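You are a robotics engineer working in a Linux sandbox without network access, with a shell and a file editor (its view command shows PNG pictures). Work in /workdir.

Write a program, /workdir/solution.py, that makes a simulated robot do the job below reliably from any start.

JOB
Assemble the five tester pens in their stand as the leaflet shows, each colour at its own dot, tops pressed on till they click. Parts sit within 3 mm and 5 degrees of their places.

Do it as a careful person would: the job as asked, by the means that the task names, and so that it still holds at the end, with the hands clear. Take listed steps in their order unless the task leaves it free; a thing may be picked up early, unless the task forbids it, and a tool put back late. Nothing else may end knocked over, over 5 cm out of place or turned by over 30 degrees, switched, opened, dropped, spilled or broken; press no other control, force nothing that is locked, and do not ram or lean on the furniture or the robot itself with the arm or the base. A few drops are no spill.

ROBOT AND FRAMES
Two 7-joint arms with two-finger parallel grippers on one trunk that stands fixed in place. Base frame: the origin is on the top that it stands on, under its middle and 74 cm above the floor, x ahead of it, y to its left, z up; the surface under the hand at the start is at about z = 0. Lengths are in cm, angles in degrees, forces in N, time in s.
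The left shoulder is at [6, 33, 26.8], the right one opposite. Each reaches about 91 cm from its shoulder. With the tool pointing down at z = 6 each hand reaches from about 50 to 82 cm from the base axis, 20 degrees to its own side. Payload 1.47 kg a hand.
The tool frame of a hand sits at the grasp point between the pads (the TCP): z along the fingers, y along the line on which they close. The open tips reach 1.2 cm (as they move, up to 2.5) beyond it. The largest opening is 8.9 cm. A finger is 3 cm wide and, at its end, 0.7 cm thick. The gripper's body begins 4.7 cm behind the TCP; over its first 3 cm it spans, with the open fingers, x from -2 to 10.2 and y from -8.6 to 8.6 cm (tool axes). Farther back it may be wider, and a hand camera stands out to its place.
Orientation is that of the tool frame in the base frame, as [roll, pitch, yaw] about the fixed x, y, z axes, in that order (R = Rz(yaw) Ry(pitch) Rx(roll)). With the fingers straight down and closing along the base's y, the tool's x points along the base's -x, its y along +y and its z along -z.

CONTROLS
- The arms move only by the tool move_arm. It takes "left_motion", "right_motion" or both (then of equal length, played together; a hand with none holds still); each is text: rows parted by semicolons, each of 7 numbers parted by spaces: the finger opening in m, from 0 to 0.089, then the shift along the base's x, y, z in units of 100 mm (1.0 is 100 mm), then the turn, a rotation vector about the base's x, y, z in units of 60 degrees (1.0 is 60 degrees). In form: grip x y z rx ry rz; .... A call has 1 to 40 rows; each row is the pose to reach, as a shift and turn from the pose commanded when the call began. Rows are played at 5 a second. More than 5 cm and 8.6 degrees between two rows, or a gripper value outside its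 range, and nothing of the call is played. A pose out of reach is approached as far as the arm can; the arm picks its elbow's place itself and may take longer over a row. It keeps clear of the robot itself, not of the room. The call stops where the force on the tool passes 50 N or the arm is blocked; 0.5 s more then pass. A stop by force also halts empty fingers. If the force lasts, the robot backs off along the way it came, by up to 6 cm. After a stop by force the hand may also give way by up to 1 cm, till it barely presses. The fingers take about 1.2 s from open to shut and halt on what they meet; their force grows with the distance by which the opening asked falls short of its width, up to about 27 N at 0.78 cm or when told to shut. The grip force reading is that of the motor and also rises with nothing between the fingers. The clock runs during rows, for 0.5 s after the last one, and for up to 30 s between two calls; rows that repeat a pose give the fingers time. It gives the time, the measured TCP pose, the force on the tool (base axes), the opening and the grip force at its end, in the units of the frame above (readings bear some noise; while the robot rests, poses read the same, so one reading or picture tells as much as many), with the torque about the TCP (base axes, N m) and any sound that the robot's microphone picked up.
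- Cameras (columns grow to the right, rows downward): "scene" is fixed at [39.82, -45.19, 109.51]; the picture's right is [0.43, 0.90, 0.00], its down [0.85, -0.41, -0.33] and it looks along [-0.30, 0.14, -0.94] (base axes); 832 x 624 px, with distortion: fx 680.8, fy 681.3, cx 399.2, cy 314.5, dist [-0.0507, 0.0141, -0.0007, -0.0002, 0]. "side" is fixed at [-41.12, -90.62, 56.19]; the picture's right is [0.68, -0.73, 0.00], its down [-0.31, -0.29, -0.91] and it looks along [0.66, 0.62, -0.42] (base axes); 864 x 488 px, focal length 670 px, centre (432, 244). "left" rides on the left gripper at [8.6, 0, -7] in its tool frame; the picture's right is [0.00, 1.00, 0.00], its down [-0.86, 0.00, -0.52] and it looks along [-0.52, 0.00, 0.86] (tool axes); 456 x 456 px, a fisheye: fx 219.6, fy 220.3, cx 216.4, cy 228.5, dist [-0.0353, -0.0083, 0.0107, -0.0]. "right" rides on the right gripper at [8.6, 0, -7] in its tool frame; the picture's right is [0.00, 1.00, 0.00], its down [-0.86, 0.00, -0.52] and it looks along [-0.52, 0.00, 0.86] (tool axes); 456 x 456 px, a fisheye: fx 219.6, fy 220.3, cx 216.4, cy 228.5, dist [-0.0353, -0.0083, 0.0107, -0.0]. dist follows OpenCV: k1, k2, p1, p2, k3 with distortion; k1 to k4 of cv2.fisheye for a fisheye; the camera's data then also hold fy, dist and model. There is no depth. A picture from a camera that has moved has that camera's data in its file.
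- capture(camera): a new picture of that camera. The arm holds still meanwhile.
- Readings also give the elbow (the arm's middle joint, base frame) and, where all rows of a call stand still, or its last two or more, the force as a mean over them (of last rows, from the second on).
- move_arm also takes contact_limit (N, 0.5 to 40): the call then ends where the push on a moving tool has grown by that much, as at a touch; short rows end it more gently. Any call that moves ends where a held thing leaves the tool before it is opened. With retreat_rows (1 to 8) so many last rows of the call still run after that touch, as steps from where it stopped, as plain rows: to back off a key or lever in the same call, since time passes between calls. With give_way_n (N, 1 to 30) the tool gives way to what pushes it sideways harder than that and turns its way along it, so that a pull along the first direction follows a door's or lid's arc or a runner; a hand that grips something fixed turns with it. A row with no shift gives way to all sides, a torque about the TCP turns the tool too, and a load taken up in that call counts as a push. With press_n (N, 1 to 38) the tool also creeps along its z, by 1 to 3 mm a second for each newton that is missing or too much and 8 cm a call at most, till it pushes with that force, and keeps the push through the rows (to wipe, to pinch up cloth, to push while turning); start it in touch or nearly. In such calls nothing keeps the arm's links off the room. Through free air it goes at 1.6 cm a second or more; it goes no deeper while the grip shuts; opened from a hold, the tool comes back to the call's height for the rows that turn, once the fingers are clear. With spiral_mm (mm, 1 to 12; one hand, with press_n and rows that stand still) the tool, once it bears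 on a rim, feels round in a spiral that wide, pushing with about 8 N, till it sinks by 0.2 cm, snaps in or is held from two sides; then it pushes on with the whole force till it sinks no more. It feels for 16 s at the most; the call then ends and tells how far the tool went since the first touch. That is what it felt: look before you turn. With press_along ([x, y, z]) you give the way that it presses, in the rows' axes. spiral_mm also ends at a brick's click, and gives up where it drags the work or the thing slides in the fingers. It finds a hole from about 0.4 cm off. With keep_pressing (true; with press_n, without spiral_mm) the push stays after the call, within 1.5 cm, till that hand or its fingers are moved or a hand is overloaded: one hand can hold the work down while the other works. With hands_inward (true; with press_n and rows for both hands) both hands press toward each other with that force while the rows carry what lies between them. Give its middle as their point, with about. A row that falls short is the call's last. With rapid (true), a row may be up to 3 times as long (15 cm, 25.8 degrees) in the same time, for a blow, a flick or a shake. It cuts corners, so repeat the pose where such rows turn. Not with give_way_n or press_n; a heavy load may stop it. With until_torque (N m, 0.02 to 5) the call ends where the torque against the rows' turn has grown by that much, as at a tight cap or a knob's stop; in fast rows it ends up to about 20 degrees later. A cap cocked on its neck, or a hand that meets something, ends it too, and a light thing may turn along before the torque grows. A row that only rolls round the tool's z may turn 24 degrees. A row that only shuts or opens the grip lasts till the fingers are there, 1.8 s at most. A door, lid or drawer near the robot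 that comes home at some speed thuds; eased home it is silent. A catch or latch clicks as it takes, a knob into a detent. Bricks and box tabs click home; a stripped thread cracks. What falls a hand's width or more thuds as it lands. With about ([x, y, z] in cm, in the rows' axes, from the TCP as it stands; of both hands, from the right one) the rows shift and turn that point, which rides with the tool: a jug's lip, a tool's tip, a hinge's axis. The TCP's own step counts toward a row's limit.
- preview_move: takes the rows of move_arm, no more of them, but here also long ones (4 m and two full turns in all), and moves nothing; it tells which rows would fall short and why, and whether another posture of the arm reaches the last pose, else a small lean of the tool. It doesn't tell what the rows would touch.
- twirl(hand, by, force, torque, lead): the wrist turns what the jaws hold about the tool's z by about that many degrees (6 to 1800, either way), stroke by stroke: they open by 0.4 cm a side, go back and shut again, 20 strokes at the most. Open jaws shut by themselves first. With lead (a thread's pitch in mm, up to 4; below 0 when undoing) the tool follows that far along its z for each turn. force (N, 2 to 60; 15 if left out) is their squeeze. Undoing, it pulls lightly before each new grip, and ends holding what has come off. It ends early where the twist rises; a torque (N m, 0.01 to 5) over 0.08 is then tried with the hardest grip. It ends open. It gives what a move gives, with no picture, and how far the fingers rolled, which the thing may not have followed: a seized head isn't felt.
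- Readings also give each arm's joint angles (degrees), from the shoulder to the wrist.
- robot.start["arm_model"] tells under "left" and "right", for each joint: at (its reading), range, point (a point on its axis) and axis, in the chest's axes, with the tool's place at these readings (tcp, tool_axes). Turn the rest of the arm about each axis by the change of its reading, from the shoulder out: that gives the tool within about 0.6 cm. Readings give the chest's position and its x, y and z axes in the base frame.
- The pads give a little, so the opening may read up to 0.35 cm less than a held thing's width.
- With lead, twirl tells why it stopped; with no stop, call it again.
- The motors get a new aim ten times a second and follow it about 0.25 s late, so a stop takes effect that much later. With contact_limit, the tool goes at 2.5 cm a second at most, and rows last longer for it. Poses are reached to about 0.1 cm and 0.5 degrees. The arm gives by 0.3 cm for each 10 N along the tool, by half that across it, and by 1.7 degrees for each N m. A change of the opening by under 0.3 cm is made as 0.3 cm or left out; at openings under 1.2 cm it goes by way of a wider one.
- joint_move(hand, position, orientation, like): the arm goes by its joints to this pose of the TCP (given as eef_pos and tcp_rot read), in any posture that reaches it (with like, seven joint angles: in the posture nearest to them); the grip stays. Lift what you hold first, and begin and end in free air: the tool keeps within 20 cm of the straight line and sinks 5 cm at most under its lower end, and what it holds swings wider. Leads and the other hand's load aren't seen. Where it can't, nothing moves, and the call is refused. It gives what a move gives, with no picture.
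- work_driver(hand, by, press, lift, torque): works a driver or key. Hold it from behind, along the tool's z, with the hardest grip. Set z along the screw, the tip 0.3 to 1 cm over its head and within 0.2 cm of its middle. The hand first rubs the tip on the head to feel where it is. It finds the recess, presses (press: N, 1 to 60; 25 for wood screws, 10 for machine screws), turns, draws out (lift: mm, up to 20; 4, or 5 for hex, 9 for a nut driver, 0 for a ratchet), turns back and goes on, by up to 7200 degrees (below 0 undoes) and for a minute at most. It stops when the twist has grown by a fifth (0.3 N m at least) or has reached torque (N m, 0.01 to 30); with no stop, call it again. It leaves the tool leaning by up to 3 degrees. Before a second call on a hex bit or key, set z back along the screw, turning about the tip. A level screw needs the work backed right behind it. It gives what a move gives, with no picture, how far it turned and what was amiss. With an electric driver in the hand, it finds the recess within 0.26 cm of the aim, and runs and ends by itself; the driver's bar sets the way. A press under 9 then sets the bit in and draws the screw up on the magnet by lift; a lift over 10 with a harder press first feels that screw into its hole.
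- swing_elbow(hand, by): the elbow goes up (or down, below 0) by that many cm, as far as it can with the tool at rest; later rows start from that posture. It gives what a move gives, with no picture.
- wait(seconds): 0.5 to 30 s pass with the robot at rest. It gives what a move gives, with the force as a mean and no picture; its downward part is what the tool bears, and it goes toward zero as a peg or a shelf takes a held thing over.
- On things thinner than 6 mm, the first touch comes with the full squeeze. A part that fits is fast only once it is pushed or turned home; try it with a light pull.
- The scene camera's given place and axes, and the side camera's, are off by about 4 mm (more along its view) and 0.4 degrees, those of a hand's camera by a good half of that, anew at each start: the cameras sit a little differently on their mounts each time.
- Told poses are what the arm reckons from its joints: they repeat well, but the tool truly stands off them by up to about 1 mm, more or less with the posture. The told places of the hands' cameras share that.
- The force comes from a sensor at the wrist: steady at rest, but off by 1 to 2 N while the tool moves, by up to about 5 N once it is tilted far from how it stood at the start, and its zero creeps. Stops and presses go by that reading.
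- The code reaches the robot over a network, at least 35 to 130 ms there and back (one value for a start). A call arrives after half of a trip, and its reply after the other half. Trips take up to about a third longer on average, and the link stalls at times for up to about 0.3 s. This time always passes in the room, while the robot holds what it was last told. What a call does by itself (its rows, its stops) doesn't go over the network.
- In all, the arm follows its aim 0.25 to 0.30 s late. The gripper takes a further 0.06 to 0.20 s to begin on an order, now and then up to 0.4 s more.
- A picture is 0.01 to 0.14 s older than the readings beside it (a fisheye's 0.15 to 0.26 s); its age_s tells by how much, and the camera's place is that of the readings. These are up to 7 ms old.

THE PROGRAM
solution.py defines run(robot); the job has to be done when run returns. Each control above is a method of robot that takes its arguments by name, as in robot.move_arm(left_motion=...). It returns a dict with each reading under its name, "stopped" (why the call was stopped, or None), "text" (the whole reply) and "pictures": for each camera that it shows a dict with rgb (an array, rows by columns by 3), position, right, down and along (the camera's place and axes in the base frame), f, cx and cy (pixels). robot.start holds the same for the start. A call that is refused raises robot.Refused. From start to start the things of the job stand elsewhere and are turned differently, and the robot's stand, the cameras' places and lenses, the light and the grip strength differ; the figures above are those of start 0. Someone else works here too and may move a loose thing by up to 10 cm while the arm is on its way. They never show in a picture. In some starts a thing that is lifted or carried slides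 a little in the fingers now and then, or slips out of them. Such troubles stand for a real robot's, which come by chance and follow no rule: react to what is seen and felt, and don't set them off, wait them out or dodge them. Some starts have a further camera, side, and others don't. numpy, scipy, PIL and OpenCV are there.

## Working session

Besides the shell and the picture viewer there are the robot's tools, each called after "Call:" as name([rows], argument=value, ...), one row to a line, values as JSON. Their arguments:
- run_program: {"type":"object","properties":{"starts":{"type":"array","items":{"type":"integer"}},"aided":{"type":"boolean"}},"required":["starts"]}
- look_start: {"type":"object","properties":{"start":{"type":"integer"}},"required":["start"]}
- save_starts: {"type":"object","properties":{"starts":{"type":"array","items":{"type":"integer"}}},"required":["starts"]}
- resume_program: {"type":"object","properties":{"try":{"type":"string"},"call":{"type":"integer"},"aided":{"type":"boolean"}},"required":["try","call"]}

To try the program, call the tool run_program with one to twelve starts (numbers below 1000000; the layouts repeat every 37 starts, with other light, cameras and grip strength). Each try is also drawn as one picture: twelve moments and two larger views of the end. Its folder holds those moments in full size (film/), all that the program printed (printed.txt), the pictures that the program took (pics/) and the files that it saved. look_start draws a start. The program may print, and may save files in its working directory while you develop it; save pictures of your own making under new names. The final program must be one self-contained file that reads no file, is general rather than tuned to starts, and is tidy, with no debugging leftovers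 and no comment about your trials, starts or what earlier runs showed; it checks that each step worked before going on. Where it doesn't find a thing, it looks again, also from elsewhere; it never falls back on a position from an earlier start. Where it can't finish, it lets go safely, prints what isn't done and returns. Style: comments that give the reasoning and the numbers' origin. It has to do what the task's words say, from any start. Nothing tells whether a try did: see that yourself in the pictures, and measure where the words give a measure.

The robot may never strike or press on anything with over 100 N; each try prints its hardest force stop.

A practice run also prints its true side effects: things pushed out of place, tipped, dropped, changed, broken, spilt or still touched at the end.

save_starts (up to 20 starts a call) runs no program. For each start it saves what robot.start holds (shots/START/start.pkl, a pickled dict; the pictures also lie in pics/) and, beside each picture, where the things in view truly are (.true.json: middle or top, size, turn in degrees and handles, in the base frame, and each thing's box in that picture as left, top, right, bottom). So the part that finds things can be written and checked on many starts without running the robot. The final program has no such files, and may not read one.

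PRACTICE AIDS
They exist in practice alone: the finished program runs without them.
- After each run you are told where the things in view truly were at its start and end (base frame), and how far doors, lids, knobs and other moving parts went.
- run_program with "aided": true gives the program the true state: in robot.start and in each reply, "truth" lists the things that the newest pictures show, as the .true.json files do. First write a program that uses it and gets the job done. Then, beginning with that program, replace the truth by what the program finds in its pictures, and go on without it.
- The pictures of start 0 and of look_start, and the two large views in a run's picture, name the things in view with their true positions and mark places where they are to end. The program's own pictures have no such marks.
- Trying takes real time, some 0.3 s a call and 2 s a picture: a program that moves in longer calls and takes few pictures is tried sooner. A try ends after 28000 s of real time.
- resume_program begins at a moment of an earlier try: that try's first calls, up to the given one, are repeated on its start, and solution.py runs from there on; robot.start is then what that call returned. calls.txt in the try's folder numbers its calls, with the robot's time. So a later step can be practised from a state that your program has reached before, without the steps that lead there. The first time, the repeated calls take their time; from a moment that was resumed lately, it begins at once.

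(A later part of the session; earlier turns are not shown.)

Call:
run_program(starts=[222,229,241,255,254,230,234,239,247,252,298,324], aided=true)

```text
start 222: the program ran to its end; ended at 1739 s after 981 calls; force stops 0; side effects: none; picture: runs/058_start222/film.png
truly, at the start (base frame, cm): black pen barrel middle [21.9, 7.4, 2.7], turned -90.0 degrees; bare black refill middle [25.5, -36.4, 6.6], turned -90.0 degrees; blue pen barrel middle [21.9, 20.0, 2.7], turned -90.0 degrees; bare blue refill middle [25.5, -48.8, 6.6], turned -90.0 degrees; red pen barrel middle [21.9, 11.6, 2.7], turned -90.0 degrees; bare red refill middle [25.5, -40.4, 6.6], turned -90.0 degrees; green pen barrel middle [21.9, 3.2, 2.7], turned -90.0 degrees; bare green refill middle [25.5, -32.2, 6.6], turned -90.0 degrees; orange pen barrel middle [21.9, 15.8, 2.7], turned -90.0 degrees; bare orange refill middle [25.5, -44.7, 6.6], turned -90.0 degrees; black pen top middle [22.9, -38.9, 1.5], turned 17.0 degrees; blue pen top middle [22.9, -48.0, 1.5], turned -16.0 degrees; red pen top middle [26.1, -54.4, 0.8], turned -112.0 degrees; green pen top middle [18.4, -26.7, 1.5], turned 93.0 degrees; orange pen top middle [21.0, -28.6, 1.5], turned 160.0 degrees; tester pen leaflet middle [48.6, -21.7, 13.3], turned -87.0 degrees
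truly, at the end (base frame, cm): black pen barrel middle [23.4, -6.1, 7.4], turned 129.0 degrees; bare black refill middle [23.3, -6.1, 6.9], turned -17.0 degrees; blue pen barrel middle [23.6, -10.2, 7.4], turned 127.0 degrees; bare blue refill middle [23.6, -10.2, 6.9], turned -19.0 degrees; red pen barrel middle [23.8, -14.5, 7.4], turned 113.0 degrees; bare red refill middle [23.8, -14.5, 6.9], turned -55.0 degrees; green pen barrel middle [23.9, -18.8, 7.4], turned 161.0 degrees; bare green refill middle [23.9, -18.8, 6.9], turned -53.0 degrees; orange pen barrel middle [24.2, -23.0, 7.4], turned 123.0 degrees; bare orange refill middle [24.2, -23.0, 6.9], turned -23.0 degrees; black pen top middle [23.4, -6.1, 14.3], turned 167.0 degrees; blue pen top middle [23.6, -10.2, 14.3], turned 40.0 degrees; red pen top middle [23.8, -14.5, 14.3], turned 176.0 degrees; green pen top middle [23.9, -18.8, 14.3], turned 67.0 degrees; orange pen top middle [24.2, -23.0, 14.3], turned -116.0 degrees
#443 push r [  5.  24. -90. -40.] [4.6  0.01] f 15 c3.9 gone 4.4
  #477 review stand [ 22.92 -14.55   5.93] 3.4 board [ 23.97 -14.45   0.96] 3.2
  #549 LEANS red top [ 0.88 -0.3  -0.03] tilt 5
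  #569 join r [24.52, -53.53, 10.85] F [0.6, -1.1, -0.2] w 0.0 ['stopped (right hand): the held thing left the tool; the commanded pose is now the measured one']
Setback: the right arm was stopped on its way
  #569 join r [24.52, -53.53, 10.85] F [0.6, -1.1, -0.2] w 0.0 ['stopped (right hand): the
Setback: the blue top slipped from the fingers
  #570 search top blue
  #651 other posture [ 75.  29.  -3.  95. -18. 121. -17.] [ 57.   7. -11. 113. -21. 108. -53.]
  #651 join r [33.35, -18.18, 24.41] F [-3.7, 8.1, -3.3] w 0.36 ['heard: thud', 'stopped (right hand): the held thing left the tool; the commanded pose is now the measured one']
Setback: the right arm was stopped on its way
  #651 join r [33.35, -18.18, 24.41] F [-3.7, 8.1, -3.3] w 0.36 ['heard: thud', 'stopped (
Setback: the black top slipped from the fingers
  #651 search top black
Setback: the fingers met something on their way down
  #674 move r [37.0, -23.17, 3.59] F [-0.3, -0.1, -0.1] w 2.28 ['stopped in row 5 (right h
Setback: the fingers met something on their way down
  #690 move r [36.99, -23.2, 3.36] F [-0.6, -0.7, 0.1] w 2.24 ['stopped in row 6 (right ha
#764 take top orange r [ 8. 32.] c13.1/20 op 2.2 [ 0.02 -0.06 -0.11] tilt 90
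#806 take top green l [ 8. 10.] c4.9/9 op 4.4 [ 0.08 -0.07 -0.11] tilt 90
  #876 move r [26.11, 27.95, 11.03] F [0.4, -0.7, -0.6] w 0.32 ['stopped in row 5 (right hand): the held thing left the tool; the commanded pose is now the measured one']
Setback: the green top slipped from the fingers
  #877 move r [26.11, 27.95, 11.01] F [0.4, -0.7, -0.6] w 0.32 []
  #878 search top green
  #954 seat top red 3 [ 0.83 -0.25  0.13] true [ 0.88 -0.3  -0.03]
  #954 straighten top red
  #973 straight red top [ 0.08  0.   -0.03] tilt 0
END missing [] n 981 cpu 171

start 229: the program ran to its end; ended at 1268 s after 724 calls; force stops 0; side effects: none; picture: runs/058_start229/film.png
truly, at the start (base frame, cm): black pen barrel middle [21.9, 12.4, 2.7], turned -90.0 degrees; bare black refill middle [25.5, -31.3, 6.6], turned -90.0 degrees; blue pen barrel middle [21.9, 25.0, 2.7], turned -90.0 degrees; bare blue refill middle [25.5, -43.8, 6.6], turned -90.0 degrees; red pen barrel middle [21.9, 16.6, 2.7], turned -90.0 degrees; bare red refill middle [25.5, -35.4, 6.6], turned -90.0 degrees; green pen barrel middle [21.9, 8.2, 2.7], turned -90.0 degrees; bare green refill middle [25.5, -27.1, 6.6], turned -90.0 degrees; orange pen barrel middle [21.9, 20.8, 2.7], turned -90.0 degrees; bare orange refill middle [25.5, -39.6, 6.6], turned -90.0 degrees; black pen top middle [17.6, -35.5, 3.5], turned -90.0 degrees; blue pen top middle [22.8, -41.2, 1.5], turned -15.0 degrees; red pen top middle [22.3, -45.1, 1.5], turned -5.0 degrees; green pen top middle [17.6, -27.1, 3.5], turned -90.0 degrees; orange pen top middle [15.0, -32.1, 1.5], turned -4.0 degrees; tester pen leaflet middle [43.4, -20.0, 13.3], turned -89.0 degrees
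truly, at the end (base frame, cm): black pen barrel middle [23.3, -1.2, 7.4], turned 125.0 degrees; bare black refill middle [23.3, -1.2, 6.9], turned -76.0 degrees; blue pen barrel middle [23.5, -5.5, 7.4], turned 128.0 degrees; bare blue refill middle [23.5, -5.5, 6.9], turned -41.0 degrees; red pen barrel middle [23.7, -9.7, 7.4], turned 123.0 degrees; bare red refill middle [23.7, -9.7, 6.9], turned -68.0 degrees; green pen barrel middle [24.1, -13.8, 7.4], turned 116.0 degrees; bare green refill middle [24.1, -13.8, 6.9], turned -77.0 degrees; orange pen barrel middle [24.2, -18.0, 7.4], turned 123.0 degrees; bare orange refill middle [24.2, -18.0, 6.9], turned -46.0 degrees; black pen top middle [23.3, -1.2, 14.3], turned 174.0 degrees; blue pen top middle [23.5, -5.5, 14.3], turned -42.0 degrees; red pen top middle [23.8, -9.7, 14.3], turned 151.0 degrees; green pen top middle [24.1, -13.8, 14.3], turned 171.0 degrees; orange pen top middle [24.2, -18.0, 14.3], turned 118.0 degrees
#410 push l [ 5. 24. 90. 32.] [ 4.6 -0. ] f 15 c5.4 gone 4.3
  #446 review stand [22.97 -9.64  5.91] 2.9 board [23.97 -9.57  0.94] 3.1
#586 push l [  5.   24.  -90.    0.1] [ 0.21 -3.89] f 4 c2.9 gone 3.9
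#606 push r [  8.5   0.   90.  -10. ] [ 0.18 -3.4 ] f 4 c2.9 gone 3.5
END missing [] n 724 cpu 126

start 241: the program ran to its end; ended at 1174 s after 685 calls; force stops 0; side effects: none; picture: runs/058_start241/film.png
truly, at the start (base frame, cm): black pen barrel middle [21.9, 12.4, 2.7], turned -90.0 degrees; bare black refill middle [25.5, -31.4, 6.6], turned -90.0 degrees; blue pen barrel middle [21.9, 25.0, 2.7], turned -90.0 degrees; bare blue refill middle [25.5, -43.8, 6.6], turned -90.0 degrees; red pen barrel middle [21.9, 16.6, 2.7], turned -90.0 degrees; bare red refill middle [25.5, -35.4, 6.6], turned -90.0 degrees; green pen barrel middle [21.9, 8.2, 2.7], turned -90.0 degrees; bare green refill middle [25.5, -27.2, 6.6], turned -90.0 degrees; orange pen barrel middle [21.9, 20.8, 2.7], turned -90.0 degrees; bare orange refill middle [25.5, -39.7, 6.6], turned -90.0 degrees; black pen top middle [14.8, -38.0, 1.5], turned -13.0 degrees; blue pen top middle [15.3, -46.4, 1.5], turned 39.0 degrees; red pen top middle [23.7, -49.7, 0.6], turned -120.0 degrees; green pen top middle [17.6, -27.1, 3.5], turned -90.0 degrees; orange pen top middle [17.6, -31.3, 3.5], turned -90.0 degrees; sign post middle [9.8, -81.7, 7.0], turned -90.0 degrees
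truly, at the end (base frame, cm): black pen barrel middle [23.2, -1.2, 7.4], turned 118.0 degrees; bare black refill middle [23.2, -1.2, 6.9], turned -95.0 degrees; blue pen barrel middle [23.4, -5.4, 7.4], turned 114.0 degrees; bare blue refill middle [23.3, -5.4, 6.9], turned 146.0 degrees; red pen barrel middle [23.6, -9.6, 7.4], turned 115.0 degrees; bare red refill middle [23.5, -9.6, 6.9], turned -31.0 degrees; green pen barrel middle [23.9, -13.8, 7.4], turned 115.0 degrees; bare green refill middle [23.9, -13.8, 6.9], turned -88.0 degrees; orange pen barrel middle [24.1, -18.1, 7.4], turned 119.0 degrees; bare orange refill middle [24.1, -18.1, 6.9], turned -49.0 degrees; black pen top middle [23.2, -1.2, 14.3], turned 19.0 degrees; blue pen top middle [23.4, -5.4, 14.3], turned 82.0 degrees; red pen top middle [23.6, -9.6, 14.3], turned 49.0 degrees; green pen top middle [23.9, -13.8, 14.3], turned 171.0 degrees; orange pen top middle [24.1, -18.1, 14.3], turned -127.0 degrees
  #480 other posture [ 32. -48. -31.  92.  89.  25. -28.] [  7. -38. -30.  93. 106.  44. -25.]
#535 push l [  5.  24.  90. -32.] [4.6  0.01] f 15 c4.6 gone 4.1
  #571 review stand [22.8  -9.68  5.94] 3.0 board [23.78 -9.63  0.95] 2.9
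#607 push l [ 5. 24. 90. 18.] [ 0.33 -6.39] f 4 c5.2 gone 6.4
END missing [] n 685 cpu 105

start 255: the program ran to its end; ended at 1502 s after 834 calls; force stops 0; side effects: none; picture: runs/058_start255/film.png
truly, at the start (base frame, cm): black pen barrel middle [21.9, 2.4, 2.7], turned -90.0 degrees; bare black refill middle [25.5, -41.4, 6.6], turned -90.0 degrees; blue pen barrel middle [21.9, 15.0, 2.7], turned -90.0 degrees; bare blue refill middle [25.5, -53.8, 6.6], turned -90.0 degrees; red pen barrel middle [21.9, 6.6, 2.7], turned -90.0 degrees; bare red refill middle [25.5, -45.4, 6.6], turned -90.0 degrees; green pen barrel middle [21.9, -1.8, 2.7], turned -90.0 degrees; bare green refill middle [25.5, -37.2, 6.6], turned -90.0 degrees; orange pen barrel middle [21.9, 10.8, 2.7], turned -90.0 degrees; bare orange refill middle [25.5, -49.7, 6.6], turned -90.0 degrees; black pen top middle [20.9, -49.6, 1.5], turned 26.0 degrees; blue pen top middle [22.9, -51.1, 1.5], turned -2.0 degrees; red pen top middle [23.5, -61.8, 0.6], turned -107.0 degrees; green pen top middle [18.0, -33.3, 1.5], turned 46.0 degrees; orange pen top middle [14.6, -41.0, 1.5], turned -30.0 degrees; sign post middle [9.8, -91.7, 7.0], turned -90.0 degrees
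truly, at the end (base frame, cm): bare black refill middle [23.2, -11.1, 6.9], turned -23.0 degrees; blue pen barrel middle [23.4, -15.3, 7.4], turned 115.0 degrees; bare blue refill middle [23.4, -15.3, 6.9], turned -99.0 degrees; red pen barrel middle [23.7, -19.5, 7.4], turned 114.0 degrees; bare red refill middle [23.7, -19.5, 6.9], turned -55.0 degrees; green pen barrel middle [23.9, -23.8, 7.4], turned 122.0 degrees; bare green refill middle [23.9, -23.7, 6.9], turned -24.0 degrees; orange pen barrel middle [24.2, -28.0, 7.4], turned 126.0 degrees; bare orange refill middle [24.1, -28.0, 6.9], turned 2.0 degrees; black pen top middle [23.2, -11.1, 14.3], turned -45.0 degrees; blue pen top middle [23.4, -15.3, 14.3], turned 147.0 degrees; red pen top middle [23.7, -19.5, 14.3], turned -62.0 degrees; green pen top middle [23.9, -23.8, 14.3], turned 139.0 degrees; orange pen top middle [24.2, -28.0, 14.3], turned -29.0 degrees
#423 push r [  5.  24. -90. -32.] [ 4.6  -0.01] f 15 c3.1 gone 4.4
  #441 other posture [  53.  -60.  -18.  149.  116.   18. -143.] [-45. -32.  32. 146. -58. -89.  49.]
  #464 review stand [ 22.89 -19.6    5.96] 2.9 board [ 23.98 -19.57   0.95] 3.0
#561 push r [  5.5   0.   90.  -25. ] [ 0.34 -6.39] f 4 c5.4 gone 6.4
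#598 push r [  8.5   0.   90.  -10. ] [ 0.34 -6.39] f 4 c3.2 gone 6.4
#706 take top green r [ 9. 10.] c4.4/9 op 3.5 [ 0.01 -0.02 -0.1 ] tilt 90
  #710 REFUSED right 
  #720 move r [20.69, -33.68, 4.42] F [0.0, 0.4, -0.5] w 3.56 ["right hand out of reach, approached as far as the arm can: row 5 (row 5: the arm would meet the robot's body; "]
Setback: the fingers met something on their way down
  #720 move r [20.69, -33.68, 4.42] F [0.0, 0.4, -0.5] w 3.56 ["right hand out of reach, a
#736 take top green r [ 9. 18.] c6.7/11 op 3.6 [ 0.09  0.03 -0.1 ] tilt 90
  #748 REFUSED right 
END missing [] n 834 cpu 139

start 254: the program ran to its end; ended at 1490 s after 852 calls; force stops 0; side effects: none; picture: runs/058_start254/film.png
truly, at the start (base frame, cm): black pen barrel middle [21.9, 27.4, 2.7], turned -90.0 degrees; bare black refill middle [25.5, -16.3, 6.6], turned -90.0 degrees; blue pen barrel middle [21.9, 40.0, 2.7], turned -90.0 degrees; bare blue refill middle [25.5, -28.8, 6.6], turned -90.0 degrees; red pen barrel middle [21.9, 31.6, 2.7], turned -90.0 degrees; bare red refill middle [25.5, -20.4, 6.6], turned -90.0 degrees; green pen barrel middle [21.9, 23.2, 2.7], turned -90.0 degrees; bare green refill middle [25.5, -12.1, 6.6], turned -90.0 degrees; orange pen barrel middle [21.9, 35.8, 2.7], turned -90.0 degrees; bare orange refill middle [25.5, -24.6, 6.6], turned -90.0 degrees; black pen top middle [21.5, -20.1, 1.5], turned -45.0 degrees; blue pen top middle [22.2, -23.1, 1.5], turned -38.0 degrees; red pen top middle [15.0, -25.0, 1.5], turned -15.0 degrees; green pen top middle [17.6, -12.1, 3.5], turned -90.0 degrees; orange pen top middle [17.6, -16.3, 3.5], turned -90.0 degrees; tester pen leaflet middle [49.4, 2.8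, 13.3], turned -91.0 degrees
truly, at the end (base frame, cm): black pen barrel middle [23.2, 13.9, 7.4], turned 116.0 degrees; bare black refill middle [23.2, 13.9, 6.9], turned -75.0 degrees; blue pen barrel middle [23.4, 9.7, 7.4], turned 114.0 degrees; bare blue refill middle [23.4, 9.6, 6.9], turned -77.0 degrees; red pen barrel middle [23.6, 5.5, 7.4], turned 114.0 degrees; bare red refill middle [23.6, 5.5, 6.9], turned -78.0 degrees; green pen barrel middle [23.8, 1.3, 7.4], turned 114.0 degrees; bare green refill middle [23.8, 1.3, 6.9], turned -77.0 degrees; orange pen barrel middle [24.0, -3.0, 7.4], turned 114.0 degrees; bare orange refill middle [24.0, -3.0, 6.9], turned -79.0 degrees; black pen top middle [23.2, 13.9, 14.3], turned -29.0 degrees; blue pen top middle [23.4, 9.7, 14.3], turned 122.0 degrees; red pen top middle [23.6, 5.5, 14.3], turned 55.0 degrees; green pen top middle [23.8, 1.3, 14.3], turned -54.0 degrees; orange pen top middle [24.0, -3.0, 14.3], turned -72.0 degrees
#388 push l [  5.  24.  90. -10.] [ 4.6  -0.01] f 15 c1.6 gone 3.9
  #421 review stand [22.8   5.31  5.87] 2.1 board [23.72  5.39  0.86] 2.7
  #534 NO SNAP ('top', 'red') 0.67*
Setback: the red top found no way in
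  #534 move l [24.8, 7.37, 15.23] F [2.1, -2.4, 6.1] w 1.24 []
#607 push l [  8.5  14.  -90.    0.1] [ 0.31 -6.39] f 4 c1.8 gone 6.4
#624 push l [  5.5   0.   90.  -10. ] [ 0.31 -6.39] f 4 c2.3 gone 6.4
  #696 feel ('top', 'blue') -0.02* 0.63*
  #759 NO SNAP ('top', 'black') -0.03* -0.01* -0.03* -0.02* 0.64*
Setback: the black top found no way in
  #759 move l [23.98, 15.85, 15.13] F [3.0, -3.2, 7.3] w 1.24 []
END missing [] n 852 cpu 121

start 230: the program ran to its end; ended at 1202 s after 693 calls; force stops 0; side effects: none; picture: runs/058_start230/film.png
truly, at the start (base frame, cm): black pen barrel middle [21.9, 17.4, 2.7], turned -90.0 degrees; bare black refill middle [25.5, -26.3, 6.6], turned -90.0 degrees; blue pen barrel middle [21.9, 30.0, 2.7], turned -90.0 degrees; bare blue refill middle [25.5, -38.8, 6.6], turned -90.0 degrees; red pen barrel middle [21.9, 21.6, 2.7], turned -90.0 degrees; bare red refill middle [25.5, -30.4, 6.6], turned -90.0 degrees; green pen barrel middle [21.9, 13.2, 2.7], turned -90.0 degrees; bare green refill middle [25.5, -22.1, 6.6], turned -90.0 degrees; orange pen barrel middle [21.9, 25.8, 2.7], turned -90.0 degrees; bare orange refill middle [25.5, -34.6, 6.6], turned -90.0 degrees; black pen top middle [20.7, -30.4, 1.5], turned 37.0 degrees; blue pen top middle [17.6, -34.7, 3.5], turned -90.0 degrees; red pen top middle [20.7, -48.0, 0.6], turned 118.0 degrees; green pen top middle [17.6, -22.1, 3.5], turned -90.0 degrees; orange pen top middle [14.4, -25.6, 1.5], turned -33.0 degrees; tester pen leaflet middle [47.9, -0.1, 13.3], turned -89.0 degrees
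truly, at the end (base frame, cm): black pen barrel middle [23.3, 3.8, 7.4], turned 117.0 degrees; bare black refill middle [23.2, 3.9, 6.9], turned -75.0 degrees; blue pen barrel middle [23.5, -0.3, 7.4], turned 164.0 degrees; bare blue refill middle [23.5, -0.3, 6.9], turned -25.0 degrees; red pen barrel middle [23.8, -4.6, 7.4], turned 160.0 degrees; bare red refill middle [23.8, -4.6, 6.9], turned -36.0 degrees; green pen barrel middle [23.9, -8.7, 7.4], turned 115.0 degrees; bare green refill middle [23.9, -8.7, 6.9], turned -99.0 degrees; orange pen barrel middle [24.2, -12.9, 7.4], turned 99.0 degrees; bare orange refill middle [24.2, -12.9, 6.9], turned -47.0 degrees; black pen top middle [23.3, 3.8, 14.3], turned -20.0 degrees; blue pen top middle [23.5, -0.3, 14.3], turned 135.0 degrees; red pen top middle [23.8, -4.6, 14.3], turned 43.0 degrees; green pen top middle [23.9, -8.7, 14.3], turned -143.0 degrees; orange pen top middle [24.2, -12.9, 14.3], turned -31.0 degrees
#525 push l [  5.  24.  90. -25.] [4.6  0.01] f 15 c3.5 gone 4.2
  #561 review stand [22.95 -4.65  5.96] 3.0 board [23.95 -4.56  0.96] 3.0
  #584 LEANS black top [ 0.49  0.12 -0.06] tilt 3
  #584 LEANS green top [ 0.53  0.1  -0.06] tilt 3
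  #650 seat top black 3 [0.53 0.09 0.03] true [ 0.49  0.12 -0.06]
  #650 seat top green 3 [0.49 0.03 0.1 ] true [ 0.53  0.1  -0.06]
  #650 straighten top black
  #666 straighten top green
  #684 straight black top [-0.01  0.02 -0.06] tilt 0
  #684 straight green top [-0.07  0.1  -0.06] tilt 0
END missing [] n 693 cpu 79

start 234: the program ran to its end; ended at 1255 s after 742 calls; force stops 0; side effects: none; picture: runs/058_start234/film.png
truly, at the start (base frame, cm): black pen barrel middle [26.9, 12.4, 2.7], turned -90.0 degrees; bare black refill middle [30.5, -31.4, 6.6], turned -90.0 degrees; blue pen barrel middle [26.9, 25.0, 2.7], turned -90.0 degrees; bare blue refill middle [30.5, -43.8, 6.6], turned -90.0 degrees; red pen barrel middle [26.9, 16.6, 2.7], turned -90.0 degrees; bare red refill middle [30.5, -35.4, 6.6], turned -90.0 degrees; green pen barrel middle [26.9, 8.2, 2.7], turned -90.0 degrees; bare green refill middle [30.5, -27.2, 6.6], turned -90.0 degrees; orange pen barrel middle [26.9, 20.8, 2.7], turned -90.0 degrees; bare orange refill middle [30.5, -39.7, 6.6], turned -90.0 degrees; black pen top middle [25.6, -33.8, 1.5], turned -29.0 degrees; blue pen top middle [27.1, -41.7, 1.5], turned 133.0 degrees; red pen top middle [27.6, -44.1, 1.5], turned 146.0 degrees; green pen top middle [22.6, -27.1, 3.5], turned -90.0 degrees; orange pen top middle [19.4, -32.0, 1.5], turned -36.0 degrees; tester pen leaflet middle [50.7, -21.5, 13.3], turned -90.0 degrees
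truly, at the end (base frame, cm): black pen barrel middle [28.1, -1.2, 7.4], turned 120.0 degrees; bare black refill middle [28.1, -1.2, 6.9], turned -49.0 degrees; blue pen barrel middle [28.3, -5.4, 7.4], turned 128.0 degrees; bare blue refill middle [28.3, -5.4, 6.9], turned -131.0 degrees; red pen barrel middle [28.5, -9.6, 7.4], turned 120.0 degrees; bare red refill middle [28.5, -9.6, 6.9], turned -49.0 degrees; green pen barrel middle [28.7, -13.7, 7.4], turned -111.0 degrees; bare green refill middle [28.7, -13.7, 6.9], turned -63.0 degrees; orange pen barrel middle [29.0, -18.0, 7.4], turned 115.0 degrees; bare orange refill middle [28.9, -18.0, 6.9], turned -54.0 degrees; black pen top middle [28.1, -1.2, 14.3], turned 82.0 degrees; blue pen top middle [28.3, -5.4, 14.3], turned 89.0 degrees; red pen top middle [28.5, -9.6, 14.3], turned -152.0 degrees; green pen top middle [28.7, -13.7, 14.3], turned -81.0 degrees; orange pen top middle [29.0, -18.0, 14.3], turned -137.0 degrees
#449 push l [  5.  24.  90. -18.] [4.6 0. ] f 15 c1.9 gone 3.9
  #479 review stand [27.72 -9.58  5.94] 2.8 board [28.69 -9.53  0.93] 2.7
  #538 LEANS black top [ 0.39  0.05 -0.04] tilt 2
#610 push r [  8.5   0.   90.  -10. ] [ 0.23 -4.89] f 4 c2.8 gone 5.0
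#626 push r [  5.5   0.   90.  -10. ] [ 0.14 -2.9 ] f 4 c2.6 gone 2.9
  #713 seat top black 3 [0.42 0.09 0.02] true [ 0.39  0.05 -0.04]
  #713 straighten top black
  #732 straight black top [-0.01 -0.05 -0.04] tilt 0
END missing [] n 742 cpu 100

start 239: the program ran to its end; ended at 1267 s after 733 calls; force stops 0; side effects: none; picture: runs/058_start239/film.png
truly, at the start (base frame, cm): black pen barrel middle [21.9, 7.4, 2.7], turned -90.0 degrees; bare black refill middle [25.5, -36.4, 6.6], turned -90.0 degrees; blue pen barrel middle [21.9, 20.0, 2.7], turned -90.0 degrees; bare blue refill middle [25.5, -48.8, 6.6], turned -90.0 degrees; red pen barrel middle [21.9, 11.6, 2.7], turned -90.0 degrees; bare red refill middle [25.5, -40.4, 6.6], turned -90.0 degrees; green pen barrel middle [21.9, 3.2, 2.7], turned -90.0 degrees; bare green refill middle [25.5, -32.2, 6.6], turned -90.0 degrees; orange pen barrel middle [21.9, 15.8, 2.7], turned -90.0 degrees; bare orange refill middle [25.5, -44.7, 6.6], turned -90.0 degrees; black pen top middle [17.6, -40.5, 3.5], turned -90.0 degrees; blue pen top middle [21.0, -42.5, 1.5], turned -2.0 degrees; red pen top middle [15.5, -56.0, 0.6], turned -129.0 degrees; green pen top middle [14.9, -31.6, 1.5], turned -2.0 degrees; orange pen top middle [21.5, -37.9, 1.5], turned -46.0 degrees; tester pen leaflet middle [45.1, -7.2, 13.3], turned -95.0 degrees
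truly, at the end (base frame, cm): black pen barrel middle [23.3, -6.1, 7.4], turned 124.0 degrees; bare black refill middle [23.2, -6.1, 6.9], turned -23.0 degrees; blue pen barrel middle [23.5, -10.5, 7.4], turned 163.0 degrees; bare blue refill middle [23.6, -10.5, 6.9], turned -29.0 degrees; red pen barrel middle [23.7, -14.6, 7.4], turned 116.0 degrees; bare red refill middle [23.7, -14.6, 6.9], turned -53.0 degrees; green pen barrel middle [24.0, -18.7, 7.4], turned 166.0 degrees; bare green refill middle [24.0, -18.7, 6.9], turned -71.0 degrees; orange pen barrel middle [24.2, -23.0, 7.4], turned 118.0 degrees; bare orange refill middle [24.2, -23.0, 6.9], turned -29.0 degrees; black pen top middle [23.3, -6.1, 14.3], turned -108.0 degrees; blue pen top middle [23.5, -10.5, 14.3], turned -161.0 degrees; red pen top middle [23.7, -14.6, 14.3], turned -152.0 degrees; green pen top middle [24.0, -18.7, 14.3], turned 163.0 degrees; orange pen top middle [24.2, -23.0, 14.3], turned -58.0 degrees
  #471 GLANCE orange top [0.19 0.2  0.  ] [-0.25 -0.15 -0.09] tilt 90
  #528 other posture [  23.  -83.  -40.  138.  127.   -3. -117.] [-39. -50. -21. 149. 112.  54. -67.]
#594 push r [  5.  24. -90. -18.] [ 4.6  -0.01] f 15 c2.9 gone 4.4
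  #633 review stand [ 22.93 -14.51   5.95] 2.7 board [ 23.94 -14.46   0.94] 3.0
END missing [] n 733 cpu 134

start 247: the program ran to its end; ended at 1146 s after 658 calls; force stops 0; side effects: none; picture: runs/058_start247/film.png
truly, at the start (base frame, cm): black pen barrel middle [21.9, 2.4, 2.7], turned -90.0 degrees; bare black refill middle [25.5, -41.4, 6.6], turned -90.0 degrees; blue pen barrel middle [21.9, 15.0, 2.7], turned -90.0 degrees; bare blue refill middle [25.5, -53.8, 6.6], turned -90.0 degrees; red pen barrel middle [21.9, 6.6, 2.7], turned -90.0 degrees; bare red refill middle [25.5, -45.4, 6.6], turned -90.0 degrees; green pen barrel middle [21.9, -1.8, 2.7], turned -90.0 degrees; bare green refill middle [25.5, -37.2, 6.6], turned -90.0 degrees; orange pen barrel middle [21.9, 10.8, 2.7], turned -90.0 degrees; bare orange refill middle [25.5, -49.7, 6.6], turned -90.0 degrees; black pen top middle [23.0, -48.0, 1.5], turned 31.0 degrees; blue pen top middle [17.6, -49.7, 3.5], turned -90.0 degrees; red pen top middle [22.5, -51.5, 1.5], turned 123.0 degrees; green pen top middle [17.6, -37.1, 3.5], turned -90.0 degrees; orange pen top middle [21.2, -43.0, 1.5], turned 42.0 degrees; sign post middle [9.8, -91.7, 7.0], turned -90.0 degrees
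truly, at the end (base frame, cm): black pen barrel middle [21.5, -11.1, 7.4], turned 129.0 degrees; bare black refill middle [21.5, -11.1, 6.9], turned -36.0 degrees; blue pen barrel middle [21.6, -15.3, 7.4], turned 127.0 degrees; bare blue refill middle [21.5, -15.3, 6.9], turned -87.0 degrees; red pen barrel middle [21.6, -19.5, 7.4], turned 113.0 degrees; bare red refill middle [21.6, -19.5, 6.9], turned -49.0 degrees; green pen barrel middle [21.5, -23.7, 7.4], turned 113.0 degrees; bare green refill middle [21.6, -23.7, 6.9], turned -34.0 degrees; orange pen barrel middle [21.6, -28.0, 7.4], turned 158.0 degrees; bare orange refill middle [21.6, -28.0, 6.9], turned -34.0 degrees; black pen top middle [21.6, -11.1, 14.3], turned 55.0 degrees; blue pen top middle [21.6, -15.3, 14.3], turned -49.0 degrees; red pen top middle [21.6, -19.5, 14.3], turned 174.0 degrees; green pen top middle [21.5, -23.7, 14.3], turned -91.0 degrees; orange pen top middle [21.6, -28.0, 14.3], turned -133.0 degrees
#62 survey misses [('top', 'black')]
  #397 search top black
#522 push r [ 8.5  0.  90.   0.1] [ 0.  -6.4] f 4 c4.4 gone 6.4
#537 push r [  5.5   0.  -90.   -0.1] [ 0.  -5.4] f 4 c2.0 gone 3.8
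END missing [] n 658 cpu 104

start 252: the program ran to its end; ended at 1237 s after 711 calls; force stops 0; side effects: none; picture: runs/058_start252/film.png
truly, at the start (base frame, cm): black pen barrel middle [26.9, 7.4, 2.7], turned -90.0 degrees; bare black refill middle [30.5, -36.4, 6.6], turned -90.0 degrees; blue pen barrel middle [26.9, 20.0, 2.7], turned -90.0 degrees; bare blue refill middle [30.5, -48.8, 6.6], turned -90.0 degrees; red pen barrel middle [26.9, 11.6, 2.7], turned -90.0 degrees; bare red refill middle [30.5, -40.4, 6.6], turned -90.0 degrees; green pen barrel middle [26.9, 3.2, 2.7], turned -90.0 degrees; bare green refill middle [30.5, -32.2, 6.6], turned -90.0 degrees; orange pen barrel middle [26.9, 15.8, 2.7], turned -90.0 degrees; bare orange refill middle [30.5, -44.7, 6.6], turned -90.0 degrees; black pen top middle [27.7, -41.9, 1.5], turned -22.0 degrees; blue pen top middle [28.0, -45.1, 1.5], turned -14.0 degrees; red pen top middle [25.3, -52.3, 1.5], turned 72.0 degrees; green pen top middle [22.6, -32.1, 3.5], turned -90.0 degrees; orange pen top middle [19.9, -36.7, 1.5], turned -11.0 degrees; tester pen leaflet middle [48.8, -5.3, 13.3], turned -88.0 degrees
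truly, at the end (base frame, cm): black pen barrel middle [28.4, -6.3, 7.4], turned -157.0 degrees; bare black refill middle [28.4, -6.3, 6.9], turned -55.0 degrees; blue pen barrel middle [28.5, -10.3, 7.4], turned -166.0 degrees; bare blue refill middle [28.6, -10.4, 6.9], turned -42.0 degrees; red pen barrel middle [28.8, -14.5, 7.4], turned -115.0 degrees; bare red refill middle [28.7, -14.5, 6.9], turned -54.0 degrees; green pen barrel middle [29.0, -18.7, 7.4], turned -138.0 degrees; bare green refill middle [29.0, -18.8, 6.9], turned -55.0 degrees; orange pen barrel middle [29.2, -23.0, 7.4], turned -153.0 degrees; bare orange refill middle [29.2, -22.9, 6.9], turned -53.0 degrees; black pen top middle [28.4, -6.3, 14.3], turned 104.0 degrees; blue pen top middle [28.5, -10.3, 14.3], turned 151.0 degrees; red pen top middle [28.8, -14.5, 14.3], turned 106.0 degrees; green pen top middle [29.0, -18.7, 14.3], turned -75.0 degrees; orange pen top middle [29.2, -23.0, 14.3], turned -65.0 degrees
#436 push r [  5.  24. -90. -40.] [4.6  0.01] f 15 c3.4 gone 4.4
  #469 review stand [ 28.03 -14.62   5.96] 3.2 board [ 29.03 -14.57   0.95] 3.1
  #565 other posture [ -94.  -56.  -12.  138. -104.   18.   35.] [-122.  -52.   -1.  133. -116.   -3.   59.]
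#596 push r [ 8.5  0.  90.  -0.1] [ 0.35 -6.39] f 4 c3.4 gone 6.3
END missing [] n 711 cpu 107

start 298: the program ran to its end; ended at 1250 s after 731 calls; force stops 0; side effects: none; picture: runs/058_start298/film.png
truly, at the start (base frame, cm): black pen barrel middle [21.9, 27.4, 2.7], turned -90.0 degrees; bare black refill middle [25.5, -16.3, 6.6], turned -90.0 degrees; blue pen barrel middle [21.9, 40.0, 2.7], turned -90.0 degrees; bare blue refill middle [25.5, -28.8, 6.6], turned -90.0 degrees; red pen barrel middle [21.9, 31.6, 2.7], turned -90.0 degrees; bare red refill middle [25.5, -20.4, 6.6], turned -90.0 degrees; green pen barrel middle [21.9, 23.2, 2.7], turned -90.0 degrees; bare green refill middle [25.5, -12.1, 6.6], turned -90.0 degrees; orange pen barrel middle [21.9, 35.8, 2.7], turned -90.0 degrees; bare orange refill middle [25.5, -24.6, 6.6], turned -90.0 degrees; black pen top middle [14.5, -22.5, 1.5], turned -143.0 degrees; blue pen top middle [22.4, -24.1, 1.5], turned -42.0 degrees; red pen top middle [20.2, -30.8, 1.5], turned -5.0 degrees; green pen top middle [17.6, -12.1, 3.5], turned -90.0 degrees; orange pen top middle [17.6, -16.3, 3.5], turned -90.0 degrees; tester pen leaflet middle [44.4, 4.3, 13.3], turned -94.0 degrees
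truly, at the end (base frame, cm): black pen barrel middle [21.3, 17.3, 7.4], turned 118.0 degrees; bare black refill middle [21.3, 17.3, 6.9], turned -74.0 degrees; blue pen barrel middle [21.4, 12.9, 7.4], turned 114.0 degrees; bare blue refill middle [21.4, 12.9, 6.9], turned -99.0 degrees; red pen barrel middle [21.4, 8.9, 7.4], turned 119.0 degrees; bare red refill middle [21.4, 8.8, 6.9], turned -117.0 degrees; green pen barrel middle [21.5, 4.6, 7.4], turned 158.0 degrees; bare green refill middle [21.5, 4.6, 6.9], turned -90.0 degrees; orange pen barrel middle [21.5, 0.4, 7.4], turned 157.0 degrees; bare orange refill middle [21.5, 0.4, 6.9], turned -56.0 degrees; black pen top middle [21.3, 17.3, 14.3], turned 26.0 degrees; blue pen top middle [21.4, 12.9, 14.3], turned 112.0 degrees; red pen top middle [18.9, 61.0, 0.6], turned 83.0 degrees; green pen top middle [21.5, 4.6, 14.3], turned -56.0 degrees; orange pen top middle [21.5, 0.4, 14.3], turned 174.0 degrees
  #440 join l [33.0, 37.8, 18.17] F [-2.7, -0.4, -7.2] w 0.0 ['heard: thud', 'stopped (left hand): the held thing left the tool; the commanded pose is now the measured one']
Setback: the left arm was stopped on its way
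  #440 join l [33.0, 37.8, 18.17] F [-2.7, -0.4, -7.2] w 0.0 ['heard: thud', 'stopped (lef
Setback: the red top slipped from the fingers
  #441 search top red
#523 push r [  8.5  14.  -90.  -18. ] [-0.01  4.6 ] f 15 c1.7 gone 4.3
  #558 review stand [20.67  8.86  5.93] 0.7 board [21.64  9.    0.95] 0.6
  #601 LEANS blue top [-0.01  0.43 -0.03] tilt 2
#601 take top black l [ 0. 10.] c8.8/13 op 4.0 [-0.14 -0.05 -0.1 ] tilt 90
  #701 seat top blue 3 [0.02 0.45 0.01] true [-0.01  0.43 -0.03]
  #701 straighten top blue
  #720 straight blue top [-0.01 -0.17 -0.03] tilt 0
END missing [('top', 'red')] n 731 cpu 127

start 324: the program ran to its end; ended at 6895 s after 5089 calls; force stops 0; side effects: none; picture: runs/058_start324/film.png
truly, at the start (base frame, cm): black pen barrel middle [21.9, 17.4, 2.7], turned -90.0 degrees; bare black refill middle [25.5, -26.4, 6.6], turned -90.0 degrees; blue pen barrel middle [21.9, 30.0, 2.7], turned -90.0 degrees; bare blue refill middle [25.5, -38.8, 6.6], turned -90.0 degrees; red pen barrel middle [21.9, 21.6, 2.7], turned -90.0 degrees; bare red refill middle [25.5, -30.4, 6.6], turned -90.0 degrees; green pen barrel middle [21.9, 13.2, 2.7], turned -90.0 degrees; bare green refill middle [25.5, -22.2, 6.6], turned -90.0 degrees; orange pen barrel middle [21.9, 25.8, 2.7], turned -90.0 degrees; bare orange refill middle [25.5, -34.7, 6.6], turned -90.0 degrees; black pen top middle [17.6, -30.5, 3.5], turned -90.0 degrees; blue pen top middle [21.2, -32.1, 1.5], turned -5.0 degrees; red pen top middle [20.8, -35.3, 1.5], turned 15.0 degrees; green pen top middle [14.7, -23.1, 1.5], turned -31.0 degrees; orange pen top middle [17.6, -26.3, 3.5], turned -90.0 degrees; tester pen leaflet middle [44.3, -2.4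, 13.3], turned -96.0 degrees
truly, at the end (base frame, cm): black pen barrel middle [34.4, 39.0, 7.4], turned 90.0 degrees; bare black refill middle [28.3, 17.3, 6.5], turned -100.0 degrees; blue pen barrel middle [30.8, 37.5, 7.4], turned 46.0 degrees; bare blue refill middle [30.7, 5.0, 6.5], turned -91.0 degrees; red pen barrel middle [26.9, 35.8, 7.4], turned 90.0 degrees; bare red refill middle [29.1, 13.2, 6.5], turned -90.0 degrees; green pen barrel middle [22.8, 34.1, 7.4], turned 46.0 degrees; bare green refill middle [27.5, 21.4, 6.5], turned -45.0 degrees; orange pen barrel middle [19.0, 32.8, 7.4], turned 45.0 degrees; bare orange refill middle [29.9, 9.0, 6.5], turned -68.0 degrees; black pen top middle [25.3, 12.1, 1.5], turned 10.0 degrees; blue pen top middle [26.9, 11.6, 1.5], turned 11.0 degrees; red pen top middle [26.9, 7.7, 1.5], turned 18.0 degrees; green pen top middle [6.3, -1.5, 0.6], turned -159.0 degrees; orange pen top middle [20.6, 15.8, 3.5], turned -90.0 degrees
truly, parts that move: door lever turns from 0 (shut) to 40 (open) degrees: -0 at the start, -0 to -0 on the way, -0 at the end
refill is not to be seen
  #3460 join l [20.87, 39.43, 18.38] F [0.3, 1.4, -0.2] w 2.01 []
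  #3463 search refill red
Setback: the red refill is not to be seen
  #3578 join l [24.33, 30.27, 17.02] F [0.4, 1.7, -0.2] w 2.01 []
  #3581 search refill blue
Setback: the blue refill is not to be seen
  #3700 join l [21.9, 40.64, 17.98] F [0.5, 1.5, 0.1] w 2.01 []
  #3703 search refill black
Setback: the black refill is not to be seen
  #3822 join l [21.87, 40.67, 18.04] F [0.5, 1.0, 0.1] w 2.01 []
  #3825 search refill orange
Setback: the orange refill is not to be seen
  #3941 join l [21.82, 40.67, 18.04] F [0.5, 1.1, 0.1] w 2.01 []
  #3944 search refill green
Setback: the green refill is not to be seen
  #4060 join l [21.84, 40.73, 18.04] F [0.6, 1.4, -0.1] w 2.01 []
  #4063 search refill red
Setback: the red refill is not to be seen
  #4181 join l [21.86, 40.62, 18.03] F [0.8, 0.8, 0.1] w 2.01 []
  #4184 search refill blue
Setback: the blue refill is not to be seen
  #4297 join l [21.91, 40.69, 17.98] F [0.5, 1.1, 0.2] w 2.01 []
  #4300 search refill black
Setback: the black refill is not to be seen
  #4415 join l [21.88, 40.71, 18.01] F [0.7, 1.0, 0.1] w 2.01 []
  #4418 search refill orange
Setback: the orange refill is not to be seen
  #4534 join l [21.92, 40.65, 18.01] F [0.6, 1.1, 0.6] w 2.01 []
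  #4537 search refill green
  #4622 LOST refill green
  #4622 search refill green
  #4702 LOST refill green
  #4702 search refill green
  #4780 LOST refill green
Setback: the green refill does not show plainly
  #4778 join r [30.67, 22.52, 9.04] F [1.1, -0.5, -1.6] w 2.17 []
  #4781 search refill red
Setback: the red refill is not to be seen
  #4899 join l [21.87, 40.66, 18.0] F [0.8, 1.7, 0.3] w 2.01 []
  #4902 search refill blue
Setback: the blue refill is not to be seen
  #5022 join l [24.33, 30.29, 17.0] F [1.0, 1.6, 0.3] w 2.01 []
  #5025 search refill black
  #5086 other posture [  5.  -4.  55. 128. -37.  81.  80.] [-10. -31.  22. 157.  -1.  87. 137.]
  #5086 join l [20.51, 33.36, 15.96] F [0.0, 2.1, -0.8] w 1.94 ['stopped (left hand): the held thing left the tool; the commanded pose is now the measured one']
Setback: the left arm was stopped on its way
  #5086 join l [20.51, 33.36, 15.96] F [0.0, 2.1, -0.8] w 1.94 ['stopped (left hand): the 
END missing [('refill', 'black'), ('refill', 'blue'), ('refill', 'red'), ('refill', 'green'), ('refill', 'orange'), ('top', 'black'), ('top', 'blue'), ('top', 'red'), ('top', 'green'), ('top', 'orange')] n 5089 cpu 1023
```

```bash
cd /workdir && ls runs | tail -15 && wc -l src/*.py && head -80 runs/058_start324/printed.txt | cut -c1-260
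```

```text
055_start261
056_start216
057_start216
058_start222
058_start229
058_start230
058_start234
058_start239
058_start241
058_start247
058_start252
058_start254
058_start255
058_start298
058_start324
    19 src/00_head.py
   102 src/10_geometry.py
   132 src/20_body.py
   218 src/30_motion.py
    49 src/40_parts.py
   106 src/45_kit.py
   190 src/50_holds.py
   397 src/60_seeing.py
   271 src/70_bench.py
   256 src/80_handling.py
   249 src/85_job.py
     9 src/90_run.py
  1998 total
#61 survey misses [('refill', 'black'), ('refill', 'blue'), ('refill', 'red'), ('refill', 'green'), ('refill', 'orange'), ('top', 'black'), ('top', 'orange')]
  #253 search refill orange
Setback: the orange refill is not to be seen
  #364 join l [21.85, 40.7, 18.01] F [0.0, -0.2, 0.4] w 2.01 []
  #367 search refill green
Setback: the green refill is not to be seen
  #477 join l [21.85, 40.7, 18.04] F [-0.2, 0.1, 0.7] w 2.01 []
  #480 search refill red
Setback: the red refill is not to be seen
  #595 join l [21.91, 40.56, 18.02] F [-0.3, 0.2, 0.6] w 2.01 []
  #598 search refill blue
  #638 other posture [ 130.  -68.  -30.  142.  115.   12. -151.] [  97.  -56.  -18.  147.  113.   39. -131.]
Setback: the blue refill is not to be seen
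  #727 join l [21.88, 40.74, 18.04] F [0.0, 0.1, 0.6] w 2.01 []
  #730 search refill black
Setback: the black refill is not to be seen
  #841 join l [21.83, 40.65, 18.02] F [-0.1, 0.1, 0.9] w 2.01 []
  #844 search refill orange
Setback: the orange refill is not to be seen
  #964 join l [20.91, 39.4, 18.38] F [-0.1, -0.1, 0.5] w 2.01 []
  #967 search refill green
Setback: the green refill is not to be seen
  #1083 join l [24.36, 30.29, 16.99] F [-0.2, 0.5, 0.8] w 2.01 []
  #1086 search refill red
Setback: the red refill is not to be seen
  #1200 join l [21.84, 40.67, 18.02] F [-0.3, 0.6, 0.6] w 2.01 []
  #1203 search refill blue
Setback: the blue refill is not to be seen
  #1317 join l [20.87, 39.4, 18.37] F [-0.4, 1.2, 0.6] w 2.01 []
  #1320 search refill black
Setback: the black refill is not to be seen
  #1440 join l [24.35, 30.31, 16.97] F [-0.4, 0.5, 0.4] w 2.01 []
  #1443 search refill orange
Setback: the orange refill is not to be seen
  #1555 join l [21.85, 40.63, 18.01] F [-0.3, 0.5, 0.5] w 2.01 []
  #1558 search refill green
Setback: the green refill is not to be seen
  #1670 join l [21.88, 40.64, 17.98] F [-0.2, 0.1, 0.3] w 2.01 []
  #1673 search refill red
Setback: the red refill is not to be seen
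  #1798 join l [21.89, 40.65, 17.98] F [-0.1, 0.9, -0.2] w 2.01 []
  #1801 search refill blue
Setback: the blue refill is not to be seen
  #1923 join l [21.8, 40.7, 18.04] F [-0.3, 1.0, -0.1] w 2.01 []
  #1926 search refill black
Setback: the black refill is not to be seen
  #2042 join l [21.85, 40.69, 18.03] F [-0.4, 1.0, 0.1] w 2.01 []
  #2045 search refill orange
Setback: the orange refill is not to be seen
  #2161 join l [21.84, 40.59, 18.02] F [-0.5, 1.2, 0.0] w 2.01 []
  #2164 search refill green
  #2200 other posture [ 54. -74. -12. 147.  60. -38. -85.] [-11. -53. -22. 147. -61. -40.  49.]
Setback: the green refill is not to be seen
  #2290 join l [21.89, 40.61, 18.05] F [-0.6, 1.5, -0.5] w 2.01 []
  #2293 search refill red
Setback: the red refill is not to be seen
  #2407 join l [21.87, 40.69, 18.02] F [-0.6, 1.5, 0.1] w 2.01 []
  #2410 search refill blue
Setback: the blue refill is not to be seen
  #2529 join l [21.8, 40.66, 17.97] F [-0.6, 1.5, -0.8] w 2.01 []
  #2532 search refill black
Setback: the black refill is not to be seen
  #2645 join l [24.31, 30.27, 16.99] F [0.2, 1.5, -0.2] w 2.01 []
  #2648 search refill orange
Setback: the orange refill is not to be seen
  #2762 join l [24.29, 30.29, 17.03] F [0.1, 1.5, 0.0] w 2.01 []
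  #2765 search refill green
Setback: the green refill is not to be seen
  #2881 join l [21.83, 40.67, 18.0] F [-0.2, 1.5, 0.1] w 2.01 []
  #2884 search refill red
Setback: the red refill is not to be seen
  #2998 join l [21.86, 40.63, 18.03] F [0.5, 1.3, -0.2] w 2.01 []
  #3001 search refill blue
Setback: the blue refill is not to be seen
  #3115 join l [21.83, 40.65, 17.99] F [0.1, 1.8, 0.2] w 2.01 []
  #3118 search refill black
Setback: the black refill is not to be seen
  #3230 join l [21.92, 40.65, 18.03] F [0.1, 1.7, -0.3] w 2.01 []
  #3233 search refill orange
Setback: the orange refill is not to be seen
```

```bash
cd /workdir && ls runs/058_start324 | head -30; ls runs/058_start324/film | head -20; wc -l runs/058_start324/*.txt
```

```text
all.txt
calls.txt
film
film.png
log.pkl
pics
printed.txt
solution.py
state_1086.pkl
state_1203.pkl
state_1320.pkl
state_1443.pkl
state_1558.pkl
state_1673.pkl
state_1801.pkl
state_1926.pkl
state_2045.pkl
state_2164.pkl
state_2293.pkl
state_239.pkl
state_2410.pkl
state_253.pkl
state_2532.pkl
state_2648.pkl
state_2765.pkl
state_2884.pkl
state_3001.pkl
state_3118.pkl
state_3233.pkl
state_3351.pkl
00_0s.png
01_112s.png
02_282s.png
03_731s.png
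04_1111s.png
05_1685s.png
06_2424s.png
07_2980s.png
08_3664s.png
09_4740s.png
10_5827s.png
11_6895s.png
  2608 runs/058_start324/all.txt
  5089 runs/058_start324/calls.txt
   131 runs/058_start324/printed.txt
  7828 total
```

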